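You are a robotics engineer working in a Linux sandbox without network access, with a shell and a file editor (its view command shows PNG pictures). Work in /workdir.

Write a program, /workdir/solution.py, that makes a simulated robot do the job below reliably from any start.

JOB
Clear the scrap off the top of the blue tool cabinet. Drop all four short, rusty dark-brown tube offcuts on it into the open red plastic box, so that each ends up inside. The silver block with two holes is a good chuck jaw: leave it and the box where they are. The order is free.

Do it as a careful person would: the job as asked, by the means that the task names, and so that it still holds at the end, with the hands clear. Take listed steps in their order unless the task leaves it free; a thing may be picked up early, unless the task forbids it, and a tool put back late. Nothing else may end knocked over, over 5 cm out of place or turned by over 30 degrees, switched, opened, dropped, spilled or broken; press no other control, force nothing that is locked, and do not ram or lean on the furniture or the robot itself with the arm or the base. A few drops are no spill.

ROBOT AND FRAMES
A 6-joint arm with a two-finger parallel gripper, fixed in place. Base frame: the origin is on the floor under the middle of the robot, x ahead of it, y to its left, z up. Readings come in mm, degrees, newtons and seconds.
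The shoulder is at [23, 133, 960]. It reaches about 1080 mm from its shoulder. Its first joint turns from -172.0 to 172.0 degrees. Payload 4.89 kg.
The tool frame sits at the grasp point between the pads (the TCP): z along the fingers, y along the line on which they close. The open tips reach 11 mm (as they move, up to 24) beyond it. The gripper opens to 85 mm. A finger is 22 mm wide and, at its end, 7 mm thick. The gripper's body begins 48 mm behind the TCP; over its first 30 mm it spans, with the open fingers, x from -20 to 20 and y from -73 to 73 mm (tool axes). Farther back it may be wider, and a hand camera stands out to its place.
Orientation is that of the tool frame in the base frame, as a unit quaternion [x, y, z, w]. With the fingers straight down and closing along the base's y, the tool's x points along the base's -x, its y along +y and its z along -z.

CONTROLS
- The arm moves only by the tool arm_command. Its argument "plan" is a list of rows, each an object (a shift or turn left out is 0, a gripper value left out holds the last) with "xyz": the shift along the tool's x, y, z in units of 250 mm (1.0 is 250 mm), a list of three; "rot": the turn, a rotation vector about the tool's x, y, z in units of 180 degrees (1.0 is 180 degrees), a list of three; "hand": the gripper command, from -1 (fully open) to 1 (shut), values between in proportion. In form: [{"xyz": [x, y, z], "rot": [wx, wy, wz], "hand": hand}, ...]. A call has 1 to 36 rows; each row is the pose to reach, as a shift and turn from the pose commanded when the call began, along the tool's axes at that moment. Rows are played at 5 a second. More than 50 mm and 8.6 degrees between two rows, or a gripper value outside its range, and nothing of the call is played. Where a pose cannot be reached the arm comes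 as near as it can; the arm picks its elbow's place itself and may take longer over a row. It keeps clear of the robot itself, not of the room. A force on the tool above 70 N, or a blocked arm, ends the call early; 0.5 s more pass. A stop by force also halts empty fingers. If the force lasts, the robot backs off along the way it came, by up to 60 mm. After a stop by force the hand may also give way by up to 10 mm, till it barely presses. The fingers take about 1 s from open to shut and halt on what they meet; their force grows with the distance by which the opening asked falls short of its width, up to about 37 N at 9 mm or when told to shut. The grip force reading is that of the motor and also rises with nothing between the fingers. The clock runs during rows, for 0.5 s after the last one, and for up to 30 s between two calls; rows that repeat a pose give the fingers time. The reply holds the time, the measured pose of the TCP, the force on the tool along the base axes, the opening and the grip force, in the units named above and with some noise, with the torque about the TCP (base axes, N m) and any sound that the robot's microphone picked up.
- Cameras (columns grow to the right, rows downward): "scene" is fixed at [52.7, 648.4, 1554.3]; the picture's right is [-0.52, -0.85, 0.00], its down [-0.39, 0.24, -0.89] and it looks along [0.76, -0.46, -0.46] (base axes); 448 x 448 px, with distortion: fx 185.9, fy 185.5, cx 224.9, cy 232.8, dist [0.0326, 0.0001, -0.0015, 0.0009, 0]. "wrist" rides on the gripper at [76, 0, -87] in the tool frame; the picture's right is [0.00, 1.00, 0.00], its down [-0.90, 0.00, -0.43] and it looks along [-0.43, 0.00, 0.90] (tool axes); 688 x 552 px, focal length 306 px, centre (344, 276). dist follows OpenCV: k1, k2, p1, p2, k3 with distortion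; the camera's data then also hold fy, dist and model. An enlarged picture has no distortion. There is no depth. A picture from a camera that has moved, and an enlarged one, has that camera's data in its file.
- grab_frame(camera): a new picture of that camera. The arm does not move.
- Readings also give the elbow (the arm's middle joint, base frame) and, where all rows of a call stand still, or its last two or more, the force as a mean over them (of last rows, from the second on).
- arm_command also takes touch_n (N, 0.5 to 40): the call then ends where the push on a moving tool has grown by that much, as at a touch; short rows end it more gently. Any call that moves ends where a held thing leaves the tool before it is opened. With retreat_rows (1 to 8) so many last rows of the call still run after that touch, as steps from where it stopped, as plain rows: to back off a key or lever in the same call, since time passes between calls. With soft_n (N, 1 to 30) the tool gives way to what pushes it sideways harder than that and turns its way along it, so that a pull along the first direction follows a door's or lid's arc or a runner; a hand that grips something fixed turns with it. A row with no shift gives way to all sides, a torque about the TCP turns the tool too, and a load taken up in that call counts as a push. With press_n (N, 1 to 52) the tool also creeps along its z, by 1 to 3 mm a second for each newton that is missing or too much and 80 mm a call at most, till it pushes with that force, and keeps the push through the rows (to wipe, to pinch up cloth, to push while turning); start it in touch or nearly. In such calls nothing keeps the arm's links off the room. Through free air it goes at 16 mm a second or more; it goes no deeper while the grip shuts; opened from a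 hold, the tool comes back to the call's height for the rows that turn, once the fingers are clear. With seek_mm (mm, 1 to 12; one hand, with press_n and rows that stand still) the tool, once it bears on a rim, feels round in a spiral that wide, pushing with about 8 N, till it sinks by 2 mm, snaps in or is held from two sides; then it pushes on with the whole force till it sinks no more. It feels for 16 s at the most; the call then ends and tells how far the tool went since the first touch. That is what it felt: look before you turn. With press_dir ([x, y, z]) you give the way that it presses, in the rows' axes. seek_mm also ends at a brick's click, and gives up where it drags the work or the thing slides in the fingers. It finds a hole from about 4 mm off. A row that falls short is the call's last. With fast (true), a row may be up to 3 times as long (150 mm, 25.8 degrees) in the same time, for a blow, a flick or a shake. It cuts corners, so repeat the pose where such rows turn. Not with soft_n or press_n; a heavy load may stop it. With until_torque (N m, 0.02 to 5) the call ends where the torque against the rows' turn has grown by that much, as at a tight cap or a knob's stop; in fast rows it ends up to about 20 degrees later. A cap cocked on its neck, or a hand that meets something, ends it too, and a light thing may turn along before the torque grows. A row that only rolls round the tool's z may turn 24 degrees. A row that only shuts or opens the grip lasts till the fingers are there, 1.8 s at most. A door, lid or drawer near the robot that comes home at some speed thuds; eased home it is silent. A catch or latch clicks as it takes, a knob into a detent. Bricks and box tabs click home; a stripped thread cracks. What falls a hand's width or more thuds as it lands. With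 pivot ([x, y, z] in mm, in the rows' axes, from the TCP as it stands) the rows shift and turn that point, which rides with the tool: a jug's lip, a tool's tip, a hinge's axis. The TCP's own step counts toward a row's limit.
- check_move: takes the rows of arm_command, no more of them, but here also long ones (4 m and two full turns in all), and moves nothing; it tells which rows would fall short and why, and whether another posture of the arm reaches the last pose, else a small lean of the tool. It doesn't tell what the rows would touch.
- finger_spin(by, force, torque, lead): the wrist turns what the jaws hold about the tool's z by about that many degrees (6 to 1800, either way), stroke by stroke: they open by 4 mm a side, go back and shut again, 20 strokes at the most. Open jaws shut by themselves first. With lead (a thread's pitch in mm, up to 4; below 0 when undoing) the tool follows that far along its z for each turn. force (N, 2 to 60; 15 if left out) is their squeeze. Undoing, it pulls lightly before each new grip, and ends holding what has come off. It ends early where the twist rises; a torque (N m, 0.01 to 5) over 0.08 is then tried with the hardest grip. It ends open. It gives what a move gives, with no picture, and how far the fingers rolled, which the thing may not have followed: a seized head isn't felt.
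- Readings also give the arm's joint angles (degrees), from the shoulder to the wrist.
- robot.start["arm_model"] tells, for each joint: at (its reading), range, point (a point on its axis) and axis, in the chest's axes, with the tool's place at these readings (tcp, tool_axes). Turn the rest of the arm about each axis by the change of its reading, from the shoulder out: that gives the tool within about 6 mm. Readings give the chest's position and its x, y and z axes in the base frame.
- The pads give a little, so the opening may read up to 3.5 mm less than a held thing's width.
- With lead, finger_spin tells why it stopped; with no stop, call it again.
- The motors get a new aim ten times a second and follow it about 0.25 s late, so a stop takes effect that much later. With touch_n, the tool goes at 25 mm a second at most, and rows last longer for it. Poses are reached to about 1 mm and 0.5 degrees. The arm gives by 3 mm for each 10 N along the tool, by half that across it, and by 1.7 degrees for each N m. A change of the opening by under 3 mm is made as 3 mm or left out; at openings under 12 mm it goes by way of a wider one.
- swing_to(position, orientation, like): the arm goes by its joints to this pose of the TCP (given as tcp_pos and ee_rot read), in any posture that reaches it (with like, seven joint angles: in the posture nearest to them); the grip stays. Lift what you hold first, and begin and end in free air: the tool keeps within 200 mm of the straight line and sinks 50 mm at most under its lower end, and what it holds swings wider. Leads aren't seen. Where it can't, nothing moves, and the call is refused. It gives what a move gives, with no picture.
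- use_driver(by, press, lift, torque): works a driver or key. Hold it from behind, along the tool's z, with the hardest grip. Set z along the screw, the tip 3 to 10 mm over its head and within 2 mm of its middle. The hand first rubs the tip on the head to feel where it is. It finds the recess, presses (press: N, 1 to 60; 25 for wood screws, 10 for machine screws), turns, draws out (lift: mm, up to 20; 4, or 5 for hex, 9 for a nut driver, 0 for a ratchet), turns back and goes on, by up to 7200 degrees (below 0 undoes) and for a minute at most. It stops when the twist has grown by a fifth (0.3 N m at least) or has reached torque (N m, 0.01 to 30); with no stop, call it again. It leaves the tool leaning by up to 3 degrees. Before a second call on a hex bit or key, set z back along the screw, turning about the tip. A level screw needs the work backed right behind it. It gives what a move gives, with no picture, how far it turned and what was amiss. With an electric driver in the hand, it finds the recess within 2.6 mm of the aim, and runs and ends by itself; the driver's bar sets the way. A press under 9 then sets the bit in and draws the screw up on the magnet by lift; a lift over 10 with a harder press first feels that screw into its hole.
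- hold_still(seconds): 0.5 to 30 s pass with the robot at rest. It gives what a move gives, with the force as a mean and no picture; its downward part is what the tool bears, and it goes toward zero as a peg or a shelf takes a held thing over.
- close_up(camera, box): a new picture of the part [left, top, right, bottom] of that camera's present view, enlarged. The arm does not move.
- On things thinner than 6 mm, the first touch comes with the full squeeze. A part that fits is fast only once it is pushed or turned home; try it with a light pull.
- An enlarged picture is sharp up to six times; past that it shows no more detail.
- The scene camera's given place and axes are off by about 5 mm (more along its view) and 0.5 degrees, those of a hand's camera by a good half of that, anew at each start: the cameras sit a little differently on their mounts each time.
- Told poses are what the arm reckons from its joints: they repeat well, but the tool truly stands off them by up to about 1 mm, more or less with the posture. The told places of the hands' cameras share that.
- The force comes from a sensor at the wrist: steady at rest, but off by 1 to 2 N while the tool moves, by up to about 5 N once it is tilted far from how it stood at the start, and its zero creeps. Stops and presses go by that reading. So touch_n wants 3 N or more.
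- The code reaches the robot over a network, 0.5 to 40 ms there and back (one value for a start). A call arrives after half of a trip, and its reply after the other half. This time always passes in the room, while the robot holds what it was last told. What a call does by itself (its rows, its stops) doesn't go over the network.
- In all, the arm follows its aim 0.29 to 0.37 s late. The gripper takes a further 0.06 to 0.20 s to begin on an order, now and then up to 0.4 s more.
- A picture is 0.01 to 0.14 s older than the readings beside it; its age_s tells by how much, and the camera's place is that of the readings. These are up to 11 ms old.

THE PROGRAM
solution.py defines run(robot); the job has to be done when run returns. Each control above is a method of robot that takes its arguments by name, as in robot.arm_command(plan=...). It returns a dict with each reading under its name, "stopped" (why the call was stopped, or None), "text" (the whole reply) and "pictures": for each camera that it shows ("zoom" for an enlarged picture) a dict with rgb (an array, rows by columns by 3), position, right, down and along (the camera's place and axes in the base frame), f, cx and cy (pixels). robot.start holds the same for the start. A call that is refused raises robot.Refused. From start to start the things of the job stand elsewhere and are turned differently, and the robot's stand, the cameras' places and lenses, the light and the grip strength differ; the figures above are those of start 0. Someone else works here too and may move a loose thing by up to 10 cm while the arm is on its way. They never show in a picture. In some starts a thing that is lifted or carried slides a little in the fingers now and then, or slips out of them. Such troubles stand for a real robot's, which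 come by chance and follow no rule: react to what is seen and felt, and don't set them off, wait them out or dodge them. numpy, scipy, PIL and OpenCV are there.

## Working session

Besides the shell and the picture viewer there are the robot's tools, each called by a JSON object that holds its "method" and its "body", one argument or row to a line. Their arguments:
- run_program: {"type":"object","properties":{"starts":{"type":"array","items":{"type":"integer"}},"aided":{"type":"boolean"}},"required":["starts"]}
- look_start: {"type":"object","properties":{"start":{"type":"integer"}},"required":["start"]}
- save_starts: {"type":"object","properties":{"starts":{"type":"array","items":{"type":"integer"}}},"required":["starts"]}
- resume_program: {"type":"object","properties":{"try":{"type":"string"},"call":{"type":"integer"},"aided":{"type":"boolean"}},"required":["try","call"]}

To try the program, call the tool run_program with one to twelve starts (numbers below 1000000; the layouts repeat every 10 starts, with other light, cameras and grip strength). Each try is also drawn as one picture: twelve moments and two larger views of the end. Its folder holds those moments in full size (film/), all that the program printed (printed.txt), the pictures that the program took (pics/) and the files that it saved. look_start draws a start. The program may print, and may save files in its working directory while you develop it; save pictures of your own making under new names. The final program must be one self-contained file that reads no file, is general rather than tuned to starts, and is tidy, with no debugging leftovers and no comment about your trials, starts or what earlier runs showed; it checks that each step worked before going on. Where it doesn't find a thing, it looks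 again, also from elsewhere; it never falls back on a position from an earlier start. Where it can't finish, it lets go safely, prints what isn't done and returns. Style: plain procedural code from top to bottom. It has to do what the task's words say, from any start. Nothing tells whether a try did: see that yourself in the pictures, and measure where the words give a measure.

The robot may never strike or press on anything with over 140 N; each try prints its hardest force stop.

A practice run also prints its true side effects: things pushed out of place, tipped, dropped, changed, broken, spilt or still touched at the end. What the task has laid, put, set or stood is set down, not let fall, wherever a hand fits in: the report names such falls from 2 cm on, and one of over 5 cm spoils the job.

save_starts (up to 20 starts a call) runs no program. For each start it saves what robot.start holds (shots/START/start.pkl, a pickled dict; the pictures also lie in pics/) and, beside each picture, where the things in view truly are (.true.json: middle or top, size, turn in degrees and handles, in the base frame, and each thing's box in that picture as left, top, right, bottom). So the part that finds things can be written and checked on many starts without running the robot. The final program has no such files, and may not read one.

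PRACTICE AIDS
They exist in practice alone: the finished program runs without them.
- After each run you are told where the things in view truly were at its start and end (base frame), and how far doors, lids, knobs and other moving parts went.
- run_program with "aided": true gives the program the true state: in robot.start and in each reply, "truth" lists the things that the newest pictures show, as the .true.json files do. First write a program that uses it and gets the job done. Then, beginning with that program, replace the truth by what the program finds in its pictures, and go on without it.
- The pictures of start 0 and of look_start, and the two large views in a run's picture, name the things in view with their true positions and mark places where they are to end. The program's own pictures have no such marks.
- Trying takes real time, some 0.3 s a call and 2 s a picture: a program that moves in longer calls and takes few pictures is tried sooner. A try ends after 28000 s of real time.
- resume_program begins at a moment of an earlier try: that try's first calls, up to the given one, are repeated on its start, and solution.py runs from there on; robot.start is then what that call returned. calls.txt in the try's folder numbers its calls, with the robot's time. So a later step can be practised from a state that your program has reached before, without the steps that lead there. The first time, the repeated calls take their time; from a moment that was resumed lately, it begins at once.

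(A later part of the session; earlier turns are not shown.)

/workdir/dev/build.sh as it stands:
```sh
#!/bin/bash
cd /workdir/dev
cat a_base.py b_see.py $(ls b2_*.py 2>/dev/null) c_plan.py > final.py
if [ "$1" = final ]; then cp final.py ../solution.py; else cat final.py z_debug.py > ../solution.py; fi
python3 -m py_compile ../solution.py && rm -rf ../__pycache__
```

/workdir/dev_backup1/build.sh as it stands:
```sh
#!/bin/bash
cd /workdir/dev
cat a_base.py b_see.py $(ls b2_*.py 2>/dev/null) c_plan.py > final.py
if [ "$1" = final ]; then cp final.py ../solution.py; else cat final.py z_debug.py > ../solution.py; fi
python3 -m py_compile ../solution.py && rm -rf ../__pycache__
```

```bash
cd /workdir/dev; sed -n 860,1321p final.py; cat z_debug.py
```

```text
    level = job["cabinet"]["top"] + 25
    mat, floor, around = mat_spots(job), block_grid(job["box"], level, 40, 20), block_grid(job["box"], level, 40, -45)
    around = around[footprint_distance(job["cabinet"], around) > 15]
    doubts = np.reshape([tube["centre"] for tube in job["on_top"] if tube.get("doubtful")], (-1, 3))
    places = mat, floor, around, doubts
    return np.vstack(places), np.repeat([1.0, float(job["lifted"] > 0), 0.3, 80.0], [len(spots) for spots in places])


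def well_seen(job, view, spots):
    """How well a view shows each spot, from 0 to 1: steeply from above is best."""
    sight = view["position"] - spots
    steep = sight[:, 2] / np.linalg.norm(sight, axis=1)
    return in_sight(job, view, spots) * in_sight(job, view, spots + 50 * UP) * np.clip((steep - 0.65) / 0.25, 0, 1)


def next_view(job, views, yaws):
    """Go to the viewpoint that shows most of what the views so far show least, and look."""
    camera, top = job["camera"], job["cabinet"]["top"]
    spots, worth = survey_spots(job)
    for view in views:
        worth = worth * (1 - 0.8 * well_seen(job, view, spots))
    options = []
    for eye, yaw, pitch in itertools.product(block_grid(job["cabinet"], top + 430, 70, 10), yaws, (0, 12, 24, 36)):
        pose = camera_pose(job, eye, yaw, pitch)
        if within_reach(posture(job["arm"], pose)) and all(np.linalg.norm(eye - view["position"]) > 80 for view in views):
            view = dict(camera, position=eye, axes=pose[1] @ camera["axes"])
            effort = np.linalg.norm(pose[0] - present_pose(job)[0]) / 3000 + pitch / 300
            options.append((worth @ well_seen(job, view, spots) * (1 - effort), pose))
    poses = [pose for _, pose in sorted(options, key=lambda option: -option[0])[:40]]
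    for opening, pose in itertools.product((FULL_OPENING, round(job["reading"]["grip_width"])), poses):
        if clearance(job, [pose], hand_points(opening), [], 40) >= 40 and travel(job, pose, hand_points(opening), opening):
            return [look(job)]
    return []


def first_survey(job):
    """Find the cabinet and the box, and calibrate the hand camera. Returns the views, or None."""
    position, axes = present_pose(job)
    picture = job["reading"]["pictures"]["wrist"]
    job["camera"] = {"offset": axes.T @ (picture["position"] - position)}
    for y, pitch in ((-130, 9), (100, 9), (-300, 9), (-130, 22), (-130, 0)):
        move(job, [camera_pose(job, np.array([460.0, y, NOMINAL_TOP + 520]), 0, pitch)], FULL_OPENING)
        views = [look(job)]
        job["box"] = guess_box(views[0])
        job["cabinet"] = job["box"] and fit_cabinet(job["box"], views, NOMINAL_TOP)
        if job["cabinet"]:
            break
    else:
        return None
    job["camera"].update(axes=present_pose(job)[1].T @ views[0]["axes"], f=views[0]["f"], centre=views[0]["centre"],
                         free=~grow(~views[0]["free"], 12))
    pads = sight_pads(job, views[0])
    for yaw in (80, -80):
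        views += next_view(job, views, [yaw])
    job["mount"] = calibrate(pads, [ring for view in views for ring in find_rings(job, view)])
    views = [remount(view, job["mount"]) for view in views]
    top = mat_height(job["cabinet"], views)
    job["cabinet"] = fit_cabinet(job["box"], views, top)
    job["box"] = fit_box(job, dict(job["box"], top=top + NOMINAL_BOX_HEIGHT), views, True)
    return views


def take_stock(job, views):
    """Update the box, the jaw and the offcuts from the views of one survey."""
    if not all(box_agrees(job, view) for view in views):
        job["box"] = fit_box(job, job["box"], views[-2:], False)
    for view in views:
        if "rings" not in view:
            job["cabinet"] = widen_cabinet(job["cabinet"], view)
            job["jaw"] = find_jaw(job, view) or job["jaw"]
            view["rings"] = find_rings(job, view)
    groups = group_rings([ring for view in views for ring in view["rings"]])
    tubes = [standing_tube(job, group) for group in groups if sum(ring["trust"] for ring in group) > SURE_RING]
    tubes += find_lying(job, views, tubes)
    job["on_top"] = [tube for tube in tubes if footprint_distance(job["box"], tube["centre"]) > 0]
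    job["in_box"] = [tube for tube in tubes if footprint_distance(job["box"], tube["centre"]) <= 0]


def survey(job, views):
    """Look from more and more places until all offcuts and the jaw are accounted for."""
    for _ in range(7):
        if len(views) >= 2:
            take_stock(job, views)
            mat_seen = np.any([in_sight(job, view, mat_spots(job)) for view in views], 0).mean() > 0.97
            sure = not any(tube.get("doubtful") for tube in job["on_top"]) if job["on_top"] else mat_seen
            if len(all_tubes(job)) >= OFFCUTS and job["jaw"] and (sure or len(views) >= 4):
                return
        views = views + next_view(job, views, (0, 45, -45, 90, -90))
    take_stock(job, views)


# ---------------------------------------------------------------- picking up

def tool_axes(yaw, tilt, roll=0.0):
    """Fingers down, then tilted about the line on which they close, rolled about the other level line, and yawed."""
    return turn("z", yaw) @ turn("x", roll) @ turn("y", -tilt) @ FINGERS_DOWN


def standing_grips(job, tube):
    ahead = heading(tube["centre"] - job["arm"]["base"])
    for yaw, tilt, roll in itertools.product(range(-150, 151, 10), range(-48, 49, 8), (0, -6, 6, -12, 12)):
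        axes = tool_axes(ahead + yaw, tilt, roll)
        for depth, shallow in ((30, 0), (19, 1.5), (8, 4)):
            position = tube_top(tube) - UP * min(depth, tube["length"] - 31)
            for opening, narrow in ((58, 0), (46, 1)):
                yield abs(tilt) / 10 + abs(yaw) / 90 + abs(roll) / 3 + shallow + narrow, (position, axes), opening


def tip_depth(job, middle, axes, openings):
    """How far past the middle of a lying offcut the shut fingertips can go and still clear what is below."""
    corners = np.array([(x, side * (opening / 2 + y), fingertip(opening) - fingertip(min(openings)))
                        for opening in openings for x in (-11, 11) for y in (0, 7) for side in (1, -1)])
    points = middle + corners @ axes.T
    lip = footprint_distance(job["cabinet"], points + 5 * axes[:, 2]) > -3
    below = np.maximum(middle[2] - TUBE_RADIUS + 3, lip * (job["cabinet"]["top"] + LIP_HEIGHT + 1.5))
    return (points[:, 2] - below).min() / -axes[2, 2]


def lying_grips(job, tube):
    """Across the offcut anywhere along it, or from end to end if it is short enough."""
    ahead, length = heading(tube["centre"] - job["arm"]["base"]), tube["length"]
    along, across = (length / 2 - 7) * tube["axis"], np.cross(UP, tube["axis"])
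    kinds = [(yaw, roll, share * along, 2 * TUBE_RADIUS, opening, abs(roll) / 8 + 2 * abs(share) + narrow)
             for yaw in (0, 180) for roll in (0, -8, 8, -16, 16, -24, 24) for share in (0, -0.5, 0.5, -1, 1)
             for opening, narrow in ((54, 0), (43, 1))]
    if length < FULL_OPENING - 7 and abs(tube["axis"][2]) < 0.15:
        kinds += [(yaw, 0, aside * across, length, min(round(length) + 22, FULL_OPENING), 2.5 + abs(aside) / 4)
                  for yaw in (90, -90) for aside in (0, -6, 6)]
    for (yaw, roll, offset, width, opening, cost), tilt in itertools.product(kinds, range(-48, 49, 8)):
        yaw += heading(tube["axis"])
        axes, middle = tool_axes(yaw, tilt, roll), tube["centre"] + offset
        depth = tip_depth(job, middle, axes, (width, opening))
        if depth > 1.5:
            cost += abs(tilt) / 10 + abs((yaw - ahead + 180) % 360 - 180) / 90 + max(0, 7 - depth) ** 2 / 8
            yield cost, (middle + (depth - fingertip(width)) * axes[:, 2], axes), opening


def grip_options(job, tube):
    """Ways to grip an offcut as (cost, pose, opening), cheapest first; those like a failed one cost more."""
    failed = [axes for centre, axes in job["failed"] if np.linalg.norm(centre - tube["centre"]) < 12]
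    grips = standing_grips(job, tube) if stands(tube) else lying_grips(job, tube)
    return sorted([(cost + sum(2 + 4 * (np.sum(axes * pose[1]) > 2.9) for axes in failed), pose, opening)
                   for cost, pose, opening in grips], key=lambda option: option[0])


def free_side(job, tube, others):
    """The level direction in which an offcut gets away from its neighbours soonest."""
    points = tube_points(tube)
    return max(circle(UP, 16), key=lambda side: room_distance(job, points + 6 * side + 10 * UP, others).min())


def ways_out(job, tube, grip, away):
    """Paths from the grip to just above the offcut and on to where it hangs higher than the box."""
    position, axes = grip
    rise = tube_points(tube)[:, 2].max() + 34 - position[2]
    climb = job["box"]["top"] + SLIDE_ROOM - tube_points(tube)[:, 2].min() - rise
    inner = job["cabinet"]["half"] - 110
    inward = from_block_frame(job["cabinet"], in_block_frame(job["cabinet"], position).clip(-inner, inner), position[2]) - position
    homeward = np.append(unit(job["arm"]["base"][:2] - position[:2]), 0)
    backward = axes[:, 2] / axes[2, 2]
    options = [] if away is None else [(UP + 0.12 * away, UP + 0.15 * away, 0)]
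    options += [(UP, UP + inward / climb, 0), (UP, UP + 0.4 * inward / climb, 0), (UP, UP, 0), (UP, backward, 0),
                (UP, UP + 0.6 * homeward, 0), (backward, backward, 0), (UP, UP, 12), (UP, UP + 0.15 * homeward, 22)]
    for first, second, lean in options:
        above = position + rise * first
        leaning = Rotation.from_rotvec(lean * np.cross(UP, homeward), degrees=True).as_matrix() @ axes
        yield [grip, (above, axes), (above + climb * second, leaning)]


def plan_pick(job, tube, to_beat):
    """The grip and way out with the widest gap for their cost, if that beats the given score."""
    others = [other for other in all_tubes(job) if other is not tube]
    resting = room_distance(job, tube_points(tube), others).min()
    away = free_side(job, tube, others) if resting < GOOD_GAP else None
    shut, best = hand_points(2 * TUBE_RADIUS), None
    for cost, grip, opening in grip_options(job, tube):
        discount = np.exp(-cost / GOOD_GAP)
        needed = max(LEAST_GAP, 1.03 * to_beat / discount)
        if needed >= GOOD_GAP:
            break
        hand = hand_points(opening)
        widest = min(GOOD_GAP, clearance(job, [grip], hand, others, needed))
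        if widest <= needed:
            continue
        load = (tube_points(tube) - grip[0]) @ grip[1]
        for way in ways_out(job, tube, grip, away):
            poses = poses_along(job, way, 15)
            gap = min(widest, clearance(job, poses, hand, others + [tube], needed))
            if gap > needed:
                gap = min(gap, clearance(job, poses, shut, others, needed))
            if gap > needed:
                passing = min(room_distance(job, position + load @ axes.T, others).min() for position, axes in poses)
                gap = gap if passing > resting - 0.5 else min(gap, passing)
            if gap > needed:
                needed, to_beat = gap + 0.3, gap * discount
                best = {"score": to_beat, "gap": gap, "tube": tube, "opening": opening, "way": way}
            if needed >= widest:
                break
    return best


def choose_pick(job):
    """The plan for the offcut that is easiest to get at."""
    best = None
    for tube in job["on_top"]:
        best = plan_pick(job, tube, best["score"] if best else 0.0) or best
    return best


def find_again(job, view, tube, close):
    """The offcut as this view shows it; None if it is not at its place, itself if that is hidden."""
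    if stands(tube):
        for ring in view["rings"]:
            if np.linalg.norm((tube_top(tube) - ring["point"]) * [1, 1, 0.6]) < 12:
                return standing_tube(job, [ring] if close else tube["rings"] + [ring])
        return None if close or in_sight(job, view, tube_top(tube) + 20 * circle(UP, 8)).all() else tube
    sightings = [rust_patch(job, view, [other for other in all_tubes(job) if other is not tube])]
    if not len(shares_of(tube, sightings, "rust")):
        return tube
    seen = fit_lying(tube, sightings)
    near = np.linalg.norm(seen["centre"] - tube["centre"]) < 12 and abs(seen["axis"] @ tube["axis"]) > 0.96
    return seen if near and shares_of(seen, sightings, "rust").sum() > 0.7 else None


def recheck(job, plan, close):
    """Look again on the way in and correct the aim. False if things are no longer as planned."""
    view, tube = look(job), plan["tube"]
    view["rings"], jaw = find_rings(job, view), find_jaw(job, view)
    if not box_agrees(job, view) or jaw and job["jaw"] and np.linalg.norm(jaw["centre"] - job["jaw"]["centre"]) > 10:
        return False
    for ring in view["rings"]:
        known = min(np.linalg.norm((tube_top(other) - ring["point"]) * [1, 1, 0.6]) for other in all_tubes(job)) < 12
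        if not known and ring["trust"] > SURE_RING and footprint_distance(job["box"], ring["point"]) > 0:
            return False
    seen = find_again(job, view, tube, close)
    if seen is None:
        return False
    centre = np.append(seen["centre"][:2], tube["centre"][2])
    spin = turn("z", 0 if stands(tube) else heading(seen["axis"]) - heading(tube["axis"]))
    plan["way"] = [(centre + spin @ (position - tube["centre"]), spin @ axes) for position, axes in plan["way"]]
    tube.update(centre=centre, axis=spin @ tube["axis"], rings=seen.get("rings"))
    return True


def descend(job, plan):
    """Go down into the grip. Beside a lying offcut the fingertips feel for the mat, then ease off it."""
    (position, axes), tube = plan["way"][0], plan["tube"]
    if stands(tube):
        return move(job, plan["way"][1::-1], touch=True)
    move(job, plan["way"][1::-1] + [(position - 10 * UP, axes)], touch=True)
    reached = present_pose(job)[0]
    width = min(round(np.ptp(tube_points(tube) @ axes[:, 1])), FULL_OPENING)
    growth = hang(hand_points(width), axes) - hang(hand_points(plan["opening"]), axes)
    return reached[2] < position[2] + 3 and move(job, [(reached + (max(growth, 0) + 1) * UP, axes)])


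def withdraw(job, way):
    """Rise along what is left of the way out."""
    height = present_pose(job)[0][2]
    return move(job, [pose for pose in way[1:] if pose[0][2] > height] or way[2:], step_mm=25)


def put_back(job, plan):
    """Set a held offcut down where it was taken from, and withdraw."""
    height = present_pose(job)[0][2]
    move(job, [pose for pose in plan["way"][::-1] if pose[0][2] < height + 3] or plan["way"][:1], touch=True)
    set_grip(job, plan["opening"])
    withdraw(job, plan["way"])


def pick(job, plan):
    """Grip the offcut and lift it to carrying height. Returns it in the tool frame, or None."""
    tube = plan["tube"]
    if not travel(job, plan["way"][2], hand_points(plan["opening"]), plan["opening"]) or not recheck(job, plan, False):
        return None
    if move(job, plan["way"][1:2], touch=True) and recheck(job, plan, True) and descend(job, plan):
        set_grip(job, 0)
        if holds_something(job):
            position, axes = present_pose(job)
            job["on_top"] = [other for other in job["on_top"] if other is not tube]
            job["lifted"] += 1
            if withdraw(job, plan["way"]) and holds_something(job):
                held = make_tube(axes.T @ (tube["centre"] - position), axes.T @ tube["axis"], tube["length"])
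                return dict(held, tilt=heading([-axes[2, 2], -axes[2, 0]]))
            if holds_something(job):
                put_back(job, plan)
        set_grip(job, plan["opening"])
    withdraw(job, plan["way"])
    return None


# ---------------------------------------------------------------- freeing an offcut that cannot be gripped

def pushed(tube, facing, direction, stroke):
    """The offcut after a shove. The rear end of a lying one follows the fingers; its front stays in line."""
    shift = stroke * direction
    if stands(tube):
        return dict(tube, centre=tube["centre"] + shift)
    aside = shift - (shift @ facing) * facing
    span = np.sqrt(max(tube["length"] ** 2 - aside @ aside, 0)) * facing - aside
    return make_tube(tube["centre"] - facing * tube["length"] / 2 + shift + span / 2, span, tube["length"])


def push_path(job, tube, facing, shift, others):
    """Poses in which the shut fingers come down behind an offcut, shove it along and rise again; or None."""
    hand, height = hand_points(0), job["box"]["top"] + 60 - job["cabinet"]["top"]
    behind = tube["centre"] + facing * (((tube_points(tube) - tube["centre"]) @ facing).min() - 22)
    near_lip = footprint_distance(job["cabinet"], np.array([behind, behind + shift])).max() > -15
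    best, best_gap = None, LEAST_GAP
    for yaw, tilt, aside in itertools.product((90, -90), range(-40, 41, 8), (0, -5, 5)):
        axes = tool_axes(heading(facing) + yaw, tilt)
        start = behind + aside * np.cross(UP, facing) - (fingertip(0) - 6) * axes[:, 2]
        start[2] = job["cabinet"]["top"] + 3 + near_lip * LIP_HEIGHT + hang(hand, axes)
        end = start + 10 * facing + shift
        path = [(position, axes) for position in (start + height * UP, start, end - shift, end, end - 8 * facing + height * UP)]
        gap = clearance(job, poses_along(job, path, 30), hand, others, best_gap) - abs(aside) / 5
        if gap > best_gap:
            best, best_gap = path, gap
    return best


def plan_push(job, score):
    """The shove that brings an offcut to where it has the best grip, if that is well above this score."""
    best, score = None, 2 * score
    for stroke, tube in itertools.product((40, 80, 120, 180, 250), job["on_top"]):
        others = [other for other in all_tubes(job) if other is not tube]
        allowed = min(room_distance(job, tube_points(tube), others).min() - 3, GOOD_GAP)
        sides, slants = (range(0, 360, 30), [0]) if stands(tube) else ((0, 180), (22, -22, 11, -11, 0))
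        for side, slant in itertools.product(sides, slants):
            facing, direction = [turn("z", heading(tube["axis"]) + side + angle)[:, 0] for angle in (0, slant)]
            stages = [pushed(tube, facing, direction, step) for step in range(10, stroke + 1, 10)]
            swept = np.vstack([tube_points(stage) for stage in stages])
            if (abs(stages[-1]["axis"] @ tube["axis"]) < 0.8 or room_distance(job, swept, others).min() < allowed
                    or footprint_distance(job["cabinet"], swept).max() > 2):
                continue
            grip = plan_pick(dict(job, on_top=others), stages[-1], score)
            path = grip and push_path(job, tube, facing, stroke * direction, others)
            if path:
                best, score = path, 1.2 * grip["score"]
        if score > 2 * POOR_SCORE:
            break
    return best


def push(job, path):
    if travel(job, path[0], hand_points(FULL_OPENING), 0):
        move(job, path[1:-1], touch=True)
        position, axes = present_pose(job)
        move(job, [(position + path[-1][0] - path[-2][0], axes)], step_mm=25)


# ---------------------------------------------------------------- putting into the box

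def plan_drop(job, held, opening):
    """Where to let go: waypoints to above a free spot of the box, and the pose on its floor."""
    start = present_pose(job)
    floor, rim = job["cabinet"]["top"] + BOX_FLOOR, job["box"]["top"]
    shape = np.vstack([hand_points(opening), tube_points(held)])
    options = []
    for spin, lean in itertools.product(range(-180, 180, 30), (0, -15, 15, -30, 30)):
        axes = tool_axes(heading(start[1][:, 1]) - 90 + spin, held["tilt"] + lean)
        for spot in block_grid(job["box"], floor + hang(shape, axes), 25, 55):
            cost = abs(spin) / 30 + abs(lean) / 2 + np.linalg.norm((spot - start[0])[:2]) / 60
            options.append((cost, spot, axes))
    best, score = None, -np.inf
    for cost, spot, axes in sorted(options, key=lambda option: option[0]):
        needed = max(LEAST_GAP, score + cost + 0.5)
        if needed >= 24:
            break
        low, high = (spot, axes), (spot + UP * (rim + SLIDE_ROOM - floor), axes)
        if not within_reach(posture(job["arm"], high)):
            continue
        gap = min(24, clearance(job, poses_along(job, [low, high], 35), shape, job["in_box"], needed))
        waypoints = gap > needed and route(job, start, high, shape)
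        if waypoints:
            best, score = (waypoints, low), gap - cost
    return best


def deliver(job, held):
    """Carry the offcut over the box, lower it till it touches the floor, let go and withdraw."""
    opening = min(round(job["reading"]["grip_width"]) + 19, FULL_OPENING)
    for _ in range(4):
        drop = holds_something(job) and plan_drop(job, held, opening)
        if not drop:
            return
        waypoints, (spot, axes) = drop
        if not move(job, waypoints, step_mm=35) or not holds_something(job):
            continue
        view = look(job, held)
        if not box_agrees(job, view):
            job["box"] = fit_box(job, job["box"], [view], False)
            continue
        move(job, [(spot - 10 * UP, axes)], touch=True)
        if holds_something(job) and present_pose(job)[0][2] > spot[2] + SLIDE_ROOM:
            job["in_box"].append(make_tube(spot, UP, TUBE_LENGTHS[1]))
        else:
            set_grip(job, opening)
        move(job, waypoints[-1:], step_mm=30)


# ---------------------------------------------------------------- the job

def move_one(job):
    """Make one attempt to get an offcut into the box, or at least to free one. False if there is no way."""
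    plan = choose_pick(job)
    score = plan["score"] if plan else 0.0
    path = score < POOR_SCORE and job["pushes"] < MOST_PUSHES and plan_push(job, score)
    if path:
        job["pushes"] += 1
        push(job, path)
        return True
    if plan is None:
        return False
    held = pick(job, plan)
    if held is None:
        job["failed"].append((plan["tube"]["centre"], plan["way"][0][1]))
        return True
    deliver(job, held)
    if holds_something(job):
        travel(job, plan["way"][2], np.vstack([hand_points(2 * TUBE_RADIUS), tube_points(held)]))
        put_back(job, plan)
    return True


def clear_cabinet(job):
    views, idle = first_survey(job), 0
    if views is None:
        return
    survey(job, views)
    for _ in range(MOST_ATTEMPTS):
        if idle == 3 or not job["on_top"] and len(job["in_box"]) >= OFFCUTS:
            return
        idle = 0 if move_one(job) else idle + 1
        survey(job, [])


def let_go(job):
    """After a refused call: set down whatever is in the hand and rise clear of the cabinet."""
    position, axes = present_pose(job)
    if holds_something(job):
        move(job, [(position + (job["cabinet"]["top"] - position[2]) * UP, axes)], touch=True)
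        set_grip(job, min(job["reading"]["grip_width"] + 19, FULL_OPENING))
    move(job, [(position + max(0, NOMINAL_TOP + 300 - position[2]) * UP, axes)], touch=True)


def run(robot):
    job = {"robot": robot, "reading": robot.start, "arm": arm_geometry(robot.start), "mount": np.zeros(6),
           "cabinet": None, "box": None, "jaw": None, "on_top": [], "in_box": [],
           "lifted": 0, "pushes": 0, "failed": []}
    try:
        clear_cabinet(job)
    except robot.Refused as refusal:
        print(f"The robot refused a call: {refusal}")
        with contextlib.suppress(robot.Refused):
            let_go(job)
    if not job["cabinet"]:
        print("Not done: the cabinet with the red box was not found; no offcut was moved.")
    elif job["on_top"] or len(job["in_box"]) < OFFCUTS:
        print(f"Not done: {len(job['in_box'])} of {OFFCUTS} offcuts seen in the box, {len(job['on_top'])} on the cabinet.")
    else:
        print(f"Done: all {OFFCUTS} offcuts are in the box.")


import pickle as _pickle, time as _time, traceback as _tb
np.set_printoptions(precision=1, suppress=True, linewidth=220)
_run = run
_f = open("log.txt", "w")
def _p(*a): print(*a, file=_f, flush=True)
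_log, _snaps = [], []
class _Proxy:
    def __init__(self, robot):
        self._r = robot; self.start = robot.start; self.Refused = robot.Refused
    def __getattr__(self, name):
        def call(**kw):
            r = getattr(self._r, name)(**kw)
            _log.append((name, kw, r))
            if name == "arm_command":
                if r["stopped"] and not ("touch_n" in kw and "as much as was asked" in r["stopped"] and (r["grasp_force"] > 8 or r["tcp_pos"][2] < 1000)): print(f"#{len(_log)} {r['tcp_pos']} w={r['grip_width']}", r["stopped"][17:45])
                _p(f"  #{len(_log)} t={r['time']} rows={len(kw['plan'])} {'touch' if 'touch_n' in kw else ''} tcp={r['tcp_pos']} w={r['grip_width']} g={r['grasp_force']} f={r['force']}", r["stopped"] or "", r.get("sound", ""))
            else:
                _p(f"  #{len(_log)} {name}")
            return r
        return call
def _fmt(t): return f"{'S' if stands(t) else 'L'}{t['centre']}L{t['length']:.0f}" + ("" if stands(t) else f"@{heading(t['axis']):.0f}")
def _wrap(name, show):
    f = globals()[name]
    def g(*a, **k):
        t = _time.process_time(); r = f(*a, **k)
        if name == "recheck" and not r: print(f"#{len(_log)} recheck False", a[2])
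        _p(name, f"({_time.process_time()-t:.1f}s)", show(r, *a)); return r
    globals()[name] = g
def _stock(r, job, *a):
    _snaps.append((len(_log), {k: _strip(v) for k, v in job.items() if k not in ("robot", "reading")}))
    return f"top {' '.join(map(_fmt, job['on_top']))} | in {' '.join(map(_fmt, job['in_box']))} | cab {block_values(job['cabinet'])[[0,1,3,4]]} box {block_values(job['box'])} jaw {job['jaw'] and job['jaw']['centre']}"
def _strip(v):
    if isinstance(v, list): return [_strip(x) for x in v]
    if isinstance(v, dict): return {k: _strip(x) for k, x in v.items() if k not in ("rings", "view", "views")}
    return v
_wrap("first_survey", lambda r, job: f"mount {job['mount']} cab {job['cabinet'] and block_values(job['cabinet'])}")
_wrap("take_stock", _stock)
_wrap("choose_pick", lambda p, job: p and f"{_fmt(p['tube'])} score {p['score']:.1f} gap {p['gap']:.1f} open {p['opening']} z {p['way'][0][1][:,2].round(2).tolist()} yaw {heading(p['way'][0][1][:,1])-90:.0f} {p['way'][0][0]} {p['way'][2][0]}")
_wrap("recheck", lambda r, job, p, *a: f"{r} {_fmt(p['tube'])}")
_wrap("put_back", lambda r, *a: print("PUT BACK"))
_wrap("plan_push", lambda r, *a: (print("push", r and (r[1][0], r[3][0])), r and (r[1][0], r[3][0]))[1])
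_wrap("plan_drop", lambda r, *a: r and f"{len(r[0])} {r[1][0]} z {r[1][1][:,2].round(2).tolist()}")
def run(robot):
    try:
        _run(_Proxy(robot))
    finally:
        _pickle.dump((robot.start, _log, _snaps), open("log.pkl", "wb"))
```

```bash
cd /workdir/dev; ./build.sh; ls /workdir; cat audit.py
```

```text
dev
dev_backup1
hull.py
kin.py
m1.py
mont.py
pics
runs
shots
solution.py
start0
import sys,glob,re,pickle,numpy as np
for d in sorted(glob.glob(f'/workdir/runs/{sys.argv[1]}_*')):
    L=open(d+'/log.txt').read().split('\n'); seq=''; n=0; last=''
    for l in L:
        if 'grab_frame' in l: n+=1
        if l.startswith('take_stock'):
            top=l.split('| in')[0].count('['); inb=l.split('| in')[1].split('|')[0].count('['); last=f'{n}v:{top}+{inb}'
        if l.startswith('choose_pick'):
            m=re.search(r'([SL])\[.*score ([\d.]+)',l); seq+=f' {last}>'+(f'{m[1]}{float(m[2]):.0f}' if m else 'None'); n=0
        if l.startswith('recheck') or l.startswith('plan_drop'): n=-1 if l.startswith('plan_drop') else 0
    F=max(np.linalg.norm(eval(m)) for m in re.findall(r'f=(\[.*?\])','\n'.join(L)))
    top=re.search(r'first_survey.*cab \[(.*)\]','\n'.join(L))[1].split()[-1]
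    print(d.split('start')[-1],seq,last,f'F{F:.0f} z{top}')
```

{"method": "run_program", "body": {
  "starts": [89,70,71,72,73,74,75,76,77,78,99,59]
}}

```text
start 89: the program ran to its end; ended at 218 s after 74 calls; force stops 0; side effects: none; picture: runs/016_start89/film.png
truly, at the start (base frame, mm): rusty offcut middle [885.0, -228.0, 985.0], turned -98.0 degrees; scrap box middle [650.0, -256.0, 1045.0], turned -177.0 degrees; rusty offcut middle [707.0, 6.0, 989.0], turned -58.0 degrees; rusty offcut middle [664.0, 129.0, 1005.0], turned -20.0 degrees; rusty offcut middle [549.0, 141.0, 997.0], turned 94.0 degrees
truly, at the end (base frame, mm): rusty offcut middle [698.0, -375.0, 989.0], turned -131.0 degrees; scrap box middle [650.0, -256.0, 1045.0], turned -177.0 degrees; rusty offcut middle [641.0, -300.0, 993.0], turned -57.0 degrees; rusty offcut middle [689.0, -215.0, 1009.0], turned -20.0 degrees
truly, parts that move: top tool cabinet drawer slides from 0 (shut) to 375 (open) mm: 0 at the start, 0 to 0 on the way, 0 at the end; second tool cabinet drawer slides from 0 (shut) to 375 (open) mm: 0 at the start, 0 to 0 on the way, 0 at the end; third tool cabinet drawer slides from 0 (shut) to 375 (open) mm: 0 at the start, 0 to 0 on the way, 0 at the end; fourth tool cabinet drawer slides from 0 (shut) to 375 (open) mm: 0 at the start, 0 to 0 on the way, 0 at the end
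Done: all 4 offcuts are in the box.

start 70: the program ran to its end; ended at 207 s after 74 calls; force stops 0; side effects: none; picture: runs/016_start70/film.png
truly, at the start (base frame, mm): rusty offcut middle [743.0, 9.0, 985.0], turned 22.0 degrees; scrap box middle [760.0, -246.0, 1045.0], turned 0.0 degrees; rusty offcut middle [576.0, 48.0, 989.0], turned -63.0 degrees; rusty offcut middle [657.0, 165.0, 1005.0], turned -90.0 degrees; rusty offcut middle [611.0, 167.0, 997.0], turned -4.0 degrees
truly, at the end (base frame, mm): rusty offcut middle [825.0, -155.0, 989.0], turned 82.0 degrees; scrap box middle [760.0, -246.0, 1045.0], turned 0.0 degrees; rusty offcut middle [747.0, -154.0, 993.0], turned -63.0 degrees; rusty offcut middle [719.0, -205.0, 1009.0], turned -30.0 degrees; rusty offcut middle [720.0, -284.0, 1001.0], turned 25.0 degrees; soft chuck jaw middle [750.0, 74.0, 980.0], turned 0.0 degrees; top tool cabinet drawer middle [661.0, -150.0, 872.0], slid to 0.0 (shut 0.0, open 375.0)
truly, parts that move: top tool cabinet drawer slides from 0 (shut) to 375 (open) mm: 0 at the start, 0 to 0 on the way, 0 at the end; second tool cabinet drawer slides from 0 (shut) to 375 (open) mm: 0 at the start, 0 to 0 on the way, 0 at the end; third tool cabinet drawer slides from 0 (shut) to 375 (open) mm: 0 at the start, 0 to 0 on the way, 0 at the end; fourth tool cabinet drawer slides from 0 (shut) to 375 (open) mm: 0 at the start, 0 to 0 on the way, 0 at the end
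Done: all 4 offcuts are in the box.

start 71: the program ran to its end; ended at 236 s after 84 calls; force stops 0; side effects: none; picture: runs/016_start71/film.png
truly, at the start (base frame, mm): rusty offcut middle [864.0, 208.0, 985.0], turned -98.0 degrees; scrap box middle [814.0, -230.0, 1045.0], turned 0.0 degrees; rusty offcut middle [563.0, 45.0, 989.0], turned -176.0 degrees; rusty offcut middle [939.0, 205.0, 1005.0], turned -158.0 degrees; rusty offcut middle [569.0, 128.0, 997.0], turned -8.0 degrees
truly, at the end (base frame, mm): rusty offcut middle [774.0, -188.0, 989.0], turned -38.0 degrees; scrap box middle [814.0, -230.0, 1045.0], turned 0.0 degrees; rusty offcut middle [774.0, -138.0, 993.0], turned -145.0 degrees; rusty offcut middle [830.0, -216.0, 1009.0], turned 172.0 degrees; rusty offcut middle [865.0, -135.0, 1001.0], turned -8.0 degrees
truly, parts that move: top tool cabinet drawer slides from 0 (shut) to 375 (open) mm: 0 at the start, 0 to 0 on the way, 0 at the end; second tool cabinet drawer slides from 0 (shut) to 375 (open) mm: 0 at the start, 0 to 0 on the way, 0 at the end; third tool cabinet drawer slides from 0 (shut) to 375 (open) mm: 0 at the start, 0 to 0 on the way, 0 at the end; fourth tool cabinet drawer slides from 0 (shut) to 375 (open) mm: 0 at the start, 0 to 0 on the way, 0 at the end
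Done: all 4 offcuts are in the box.

start 72: the program ran to its end; ended at 234 s after 83 calls; force stops 0; side effects: none; picture: runs/016_start72/film.png
truly, at the start (base frame, mm): rusty offcut middle [750.0, 137.0, 985.0], turned 172.0 degrees; scrap box middle [625.0, -280.0, 1045.0], turned 0.0 degrees; rusty offcut middle [597.0, 88.0, 989.0], turned 22.0 degrees; rusty offcut middle [834.0, -46.0, 1005.0], turned -90.0 degrees; rusty offcut middle [577.0, 159.0, 997.0], turned 73.0 degrees; soft chuck jaw middle [615.0, 40.0, 980.0], turned 0.0 degrees
truly, at the end (base frame, mm): rusty offcut middle [666.0, -187.0, 989.0], turned 172.0 degrees; scrap box middle [625.0, -280.0, 1045.0], turned 0.0 degrees; rusty offcut middle [667.0, -292.0, 993.0], turned 28.0 degrees; rusty offcut middle [615.0, -268.0, 1009.0], turned -120.0 degrees; rusty offcut middle [586.0, -188.0, 1001.0], turned 73.0 degrees; soft chuck jaw middle [615.0, 40.0, 980.0], turned 0.0 degrees; top tool cabinet drawer middle [561.0, -150.0, 872.0], slid to 0.0 (shut 0.0, open 375.0)
truly, parts that move: top tool cabinet drawer slides from 0 (shut) to 375 (open) mm: 0 at the start, 0 to 0 on the way, 0 at the end; second tool cabinet drawer slides from 0 (shut) to 375 (open) mm: 0 at the start, 0 to 0 on the way, 0 at the end; third tool cabinet drawer slides from 0 (shut) to 375 (open) mm: 0 at the start, 0 to 0 on the way, 0 at the end; fourth tool cabinet drawer slides from 0 (shut) to 375 (open) mm: 0 at the start, 0 to 0 on the way, 0 at the end
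#42 recheck False True
Done: all 4 offcuts are in the box.

start 73: the program ran to its end; ended at 205 s after 74 calls; force stops 0; side effects: none; picture: runs/016_start73/film.png
truly, at the start (base frame, mm): rusty offcut middle [719.0, 156.0, 985.0], turned 99.0 degrees; scrap box middle [760.0, -241.0, 1045.0], turned 0.0 degrees; rusty offcut middle [579.0, 103.0, 989.0], turned -89.0 degrees; rusty offcut middle [959.0, 27.0, 1005.0], turned -81.0 degrees; rusty offcut middle [634.0, 65.0, 997.0], turned -8.0 degrees
truly, at the end (base frame, mm): scrap box middle [760.0, -241.0, 1045.0], turned 0.0 degrees; rusty offcut middle [830.0, -150.0, 1009.0], turned -81.0 degrees; rusty offcut middle [748.0, -151.0, 1001.0], turned -8.0 degrees; soft chuck jaw middle [750.0, 79.0, 980.0], turned 0.0 degrees
truly, parts that move: top tool cabinet drawer slides from 0 (shut) to 375 (open) mm: 0 at the start, 0 to 0 on the way, 0 at the end; second tool cabinet drawer slides from 0 (shut) to 375 (open) mm: 0 at the start, 0 to 0 on the way, 0 at the end; third tool cabinet drawer slides from 0 (shut) to 375 (open) mm: 0 at the start, 0 to 0 on the way, 0 at the end; fourth tool cabinet drawer slides from 0 (shut) to 375 (open) mm: 0 at the start, 0 to 0 on the way, 0 at the end
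Done: all 4 offcuts are in the box.

start 74: the program ran to its end; ended at 200 s after 70 calls; force stops 0; side effects: none; picture: runs/016_start74/film.png
truly, at the start (base frame, mm): rusty offcut middle [753.0, -43.0, 985.0], turned -91.0 degrees; scrap box middle [632.0, -282.0, 1045.0], turned 180.0 degrees; rusty offcut middle [553.0, -51.0, 989.0], turned 175.0 degrees; rusty offcut middle [811.0, -11.0, 1005.0], turned -161.0 degrees; rusty offcut middle [509.0, 18.0, 997.0], turned -110.0 degrees; soft chuck jaw middle [586.0, 40.0, 980.0], turned 0.0 degrees
truly, at the end (base frame, mm): rusty offcut middle [646.0, -381.0, 989.0], turned -122.0 degrees; scrap box middle [632.0, -282.0, 1045.0], turned -180.0 degrees; rusty offcut middle [563.0, -327.0, 993.0], turned 115.0 degrees; rusty offcut middle [675.0, -193.0, 1009.0], turned -161.0 degrees; rusty offcut middle [619.0, -194.0, 1001.0], turned -110.0 degrees; soft chuck jaw middle [586.0, 40.0, 980.0], turned 0.0 degrees
truly, parts that move: top tool cabinet drawer slides from 0 (shut) to 375 (open) mm: 0 at the start, 0 to 0 on the way, 0 at the end; second tool cabinet drawer slides from 0 (shut) to 375 (open) mm: 0 at the start, 0 to 0 on the way, 0 at the end; third tool cabinet drawer slides from 0 (shut) to 375 (open) mm: 0 at the start, 0 to 0 on the way, 0 at the end; fourth tool cabinet drawer slides from 0 (shut) to 375 (open) mm: 0 at the start, 0 to 0 on the way, 0 at the end
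Done: all 4 offcuts are in the box.

start 75: the program ran to its end; ended at 217 s after 74 calls; force stops 0; side effects: none; picture: runs/016_start75/film.png
truly, at the start (base frame, mm): rusty offcut middle [797.0, 187.0, 985.0], turned -66.0 degrees; scrap box middle [747.0, -230.0, 1045.0], turned 0.0 degrees; rusty offcut middle [544.0, 163.0, 989.0], turned -117.0 degrees; rusty offcut middle [717.0, 143.0, 1005.0], turned -119.0 degrees; rusty offcut middle [621.0, 50.0, 997.0], turned 3.0 degrees
truly, at the end (base frame, mm): rusty offcut middle [707.0, -295.0, 989.0], turned -7.0 degrees; scrap box middle [747.0, -230.0, 1045.0], turned 0.0 degrees; rusty offcut middle [734.0, -244.0, 993.0], turned -117.0 degrees; rusty offcut middle [733.0, -190.0, 1009.0], turned -120.0 degrees; rusty offcut middle [733.0, -139.0, 1001.0], turned 7.0 degrees; soft chuck jaw middle [737.0, 90.0, 980.0], turned 0.0 degrees; top tool cabinet drawer middle [611.0, -100.0, 872.0], slid to 0.0 (shut 0.0, open 375.0)
truly, parts that move: top tool cabinet drawer slides from 0 (shut) to 375 (open) mm: 0 at the start, 0 to 0 on the way, 0 at the end; second tool cabinet drawer slides from 0 (shut) to 375 (open) mm: 0 at the start, 0 to 0 on the way, 0 at the end; third tool cabinet drawer slides from 0 (shut) to 375 (open) mm: 0 at the start, 0 to 0 on the way, 0 at the end; fourth tool cabinet drawer slides from 0 (shut) to 375 (open) mm: 0 at the start, 0 to 0 on the way, 0 at the end
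Done: all 4 offcuts are in the box.

start 76: the program ran to its end; ended at 323 s after 105 calls; force stops 0; side effects: none; picture: runs/016_start76/film.png
truly, at the start (base frame, mm): rusty offcut middle [797.0, 150.0, 985.0], turned 16.0 degrees; scrap box middle [753.0, -241.0, 1045.0], turned -180.0 degrees; rusty offcut middle [546.0, -105.0, 989.0], turned 45.0 degrees; rusty offcut middle [690.0, -4.0, 1005.0], turned -175.0 degrees; rusty offcut middle [526.0, -17.0, 997.0], turned 31.0 degrees
truly, at the end (base frame, mm): rusty offcut middle [740.0, -148.0, 989.0], turned 16.0 degrees; scrap box middle [753.0, -241.0, 1045.0], turned -180.0 degrees; rusty offcut middle [795.0, -175.0, 993.0], turned 44.0 degrees; rusty offcut middle [713.0, -229.0, 1009.0], turned -175.0 degrees; rusty offcut middle [771.0, -329.0, 979.0], turned 33.0 degrees; soft chuck jaw middle [728.0, 40.0, 980.0], turned 0.0 degrees
truly, parts that move: top tool cabinet drawer slides from 0 (shut) to 375 (open) mm: 0 at the start, 0 to 0 on the way, 0 at the end; second tool cabinet drawer slides from 0 (shut) to 375 (open) mm: 0 at the start, 0 to 0 on the way, 0 at the end; third tool cabinet drawer slides from 0 (shut) to 375 (open) mm: 0 at the start, 0 to 0 on the way, 0 at the end; fourth tool cabinet drawer slides from 0 (shut) to 375 (open) mm: 0 at the start, 0 to 0 on the way, 0 at the end
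#10 recheck False True
#22 [580.0, -14.9, 1194.2] w=0.0 : the held thing left the to
Done: all 4 offcuts are in the box.

start 77: the program ran to its end; ended at 216 s after 74 calls; force stops 0; side effects: none; picture: runs/016_start77/film.png
truly, at the start (base frame, mm): rusty offcut middle [714.0, -19.0, 985.0], turned 45.0 degrees; scrap box middle [826.0, -330.0, 1045.0], turned 0.0 degrees; rusty offcut middle [563.0, -283.0, 989.0], turned 144.0 degrees; rusty offcut middle [801.0, -66.0, 1005.0], turned -156.0 degrees; rusty offcut middle [589.0, 8.0, 997.0], turned 166.0 degrees
truly, at the end (base frame, mm): rusty offcut middle [790.0, -325.0, 989.0], turned -16.0 degrees; scrap box middle [826.0, -330.0, 1045.0], turned 0.0 degrees; rusty offcut middle [759.0, -239.0, 993.0], turned 24.0 degrees; rusty offcut middle [853.0, -351.0, 1009.0], turned -123.0 degrees; rusty offcut middle [848.0, -244.0, 1001.0], turned 136.0 degrees
truly, parts that move: top tool cabinet drawer slides from 0 (shut) to 375 (open) mm: 0 at the start, 0 to 0 on the way, 0 at the end; second tool cabinet drawer slides from 0 (shut) to 375 (open) mm: 0 at the start, 0 to 0 on the way, 0 at the end; third tool cabinet drawer slides from 0 (shut) to 375 (open) mm: 0 at the start, 0 to 0 on the way, 0 at the end; fourth tool cabinet drawer slides from 0 (shut) to 375 (open) mm: 0 at the start, 0 to 0 on the way, 0 at the end
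Done: all 4 offcuts are in the box.

start 78: the program ran to its end; ended at 220 s after 76 calls; force stops 0; side effects: none; picture: runs/016_start78/film.png
truly, at the start (base frame, mm): rusty offcut middle [780.0, -88.0, 985.0], turned -26.0 degrees; scrap box middle [705.0, -293.0, 1045.0], turned -87.0 degrees; rusty offcut middle [625.0, 74.0, 989.0], turned -156.0 degrees; rusty offcut middle [891.0, -27.0, 1005.0], turned -49.0 degrees; rusty offcut middle [626.0, -2.0, 997.0], turned -63.0 degrees
truly, at the end (base frame, mm): rusty offcut middle [719.0, -362.0, 989.0], turned -56.0 degrees; scrap box middle [705.0, -293.0, 1045.0], turned -87.0 degrees; rusty offcut middle [715.0, -253.0, 993.0], turned -156.0 degrees; rusty offcut middle [769.0, -276.0, 1009.0], turned -49.0 degrees; rusty offcut middle [637.0, -257.0, 1001.0], turned -63.0 degrees
truly, parts that move: top tool cabinet drawer slides from 0 (shut) to 375 (open) mm: 0 at the start, 0 to 0 on the way, 0 at the end; second tool cabinet drawer slides from 0 (shut) to 375 (open) mm: 0 at the start, 0 to 0 on the way, 0 at the end; third tool cabinet drawer slides from 0 (shut) to 375 (open) mm: 0 at the start, 0 to 0 on the way, 0 at the end; fourth tool cabinet drawer slides from 0 (shut) to 375 (open) mm: 0 at the start, 0 to 0 on the way, 0 at the end
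Done: all 4 offcuts are in the box.

start 99: the program ran to its end; ended at 303 s after 75 calls; force stops 0; side effects: none; picture: runs/016_start99/film.png
truly, at the start (base frame, mm): rusty offcut middle [885.0, -228.0, 985.0], turned -98.0 degrees; scrap box middle [650.0, -256.0, 1045.0], turned -177.0 degrees; rusty offcut middle [707.0, 6.0, 989.0], turned -58.0 degrees; rusty offcut middle [664.0, 129.0, 1005.0], turned -20.0 degrees; rusty offcut middle [549.0, 141.0, 997.0], turned 94.0 degrees
truly, at the end (base frame, mm): rusty offcut middle [853.0, -297.0, 985.0], turned -95.0 degrees; scrap box middle [650.0, -256.0, 1045.0], turned -177.0 degrees; rusty offcut middle [639.0, -294.0, 993.0], turned -57.0 degrees; rusty offcut middle [689.0, -214.0, 1009.0], turned -19.0 degrees; rusty offcut middle [631.0, -163.0, 1001.0], turned 96.0 degrees; soft chuck jaw middle [700.0, 74.0, 980.0], turned 0.0 degrees
truly, parts that move: top tool cabinet drawer slides from 0 (shut) to 375 (open) mm: 0 at the start, 0 to 0 on the way, 0 at the end; second tool cabinet drawer slides from 0 (shut) to 375 (open) mm: 0 at the start, 0 to 0 on the way, 0 at the end; third tool cabinet drawer slides from 0 (shut) to 375 (open) mm: 0 at the start, 0 to 0 on the way, 0 at the end; fourth tool cabinet drawer slides from 0 (shut) to 375 (open) mm: 0 at the start, 0 to 0 on the way, 0 at the end
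#58 recheck False True
push None
push None
push None
Not done: 3 of 4 offcuts seen in the box, 1 on the cabinet.

start 59: the program ran to its end; ended at 220 s after 81 calls; force stops 0; side effects: none; picture: runs/016_start59/film.png
truly, at the start (base frame, mm): rusty offcut middle [885.0, -228.0, 985.0], turned -98.0 degrees; scrap box middle [650.0, -256.0, 1045.0], turned -177.0 degrees; rusty offcut middle [707.0, 6.0, 989.0], turned -58.0 degrees; rusty offcut middle [664.0, 129.0, 1005.0], turned -20.0 degrees; rusty offcut middle [549.0, 141.0, 997.0], turned 94.0 degrees
truly, at the end (base frame, mm): rusty offcut middle [694.0, -299.0, 989.0], turned -127.0 degrees; scrap box middle [650.0, -256.0, 1045.0], turned -177.0 degrees; rusty offcut middle [689.0, -219.0, 993.0], turned -55.0 degrees; rusty offcut middle [606.0, -223.0, 1009.0], turned -19.0 degrees; rusty offcut middle [632.0, -169.0, 1001.0], turned 94.0 degrees
truly, parts that move: top tool cabinet drawer slides from 0 (shut) to 375 (open) mm: 0 at the start, 0 to 0 on the way, 0 at the end; second tool cabinet drawer slides from 0 (shut) to 375 (open) mm: 0 at the start, 0 to 0 on the way, 0 at the end; third tool cabinet drawer slides from 0 (shut) to 375 (open) mm: 0 at the start, 0 to 0 on the way, 0 at the end; fourth tool cabinet drawer slides from 0 (shut) to 375 (open) mm: 0 at the start, 0 to 0 on the way, 0 at the end
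#42 recheck False True
Done: all 4 offcuts are in the box.
```

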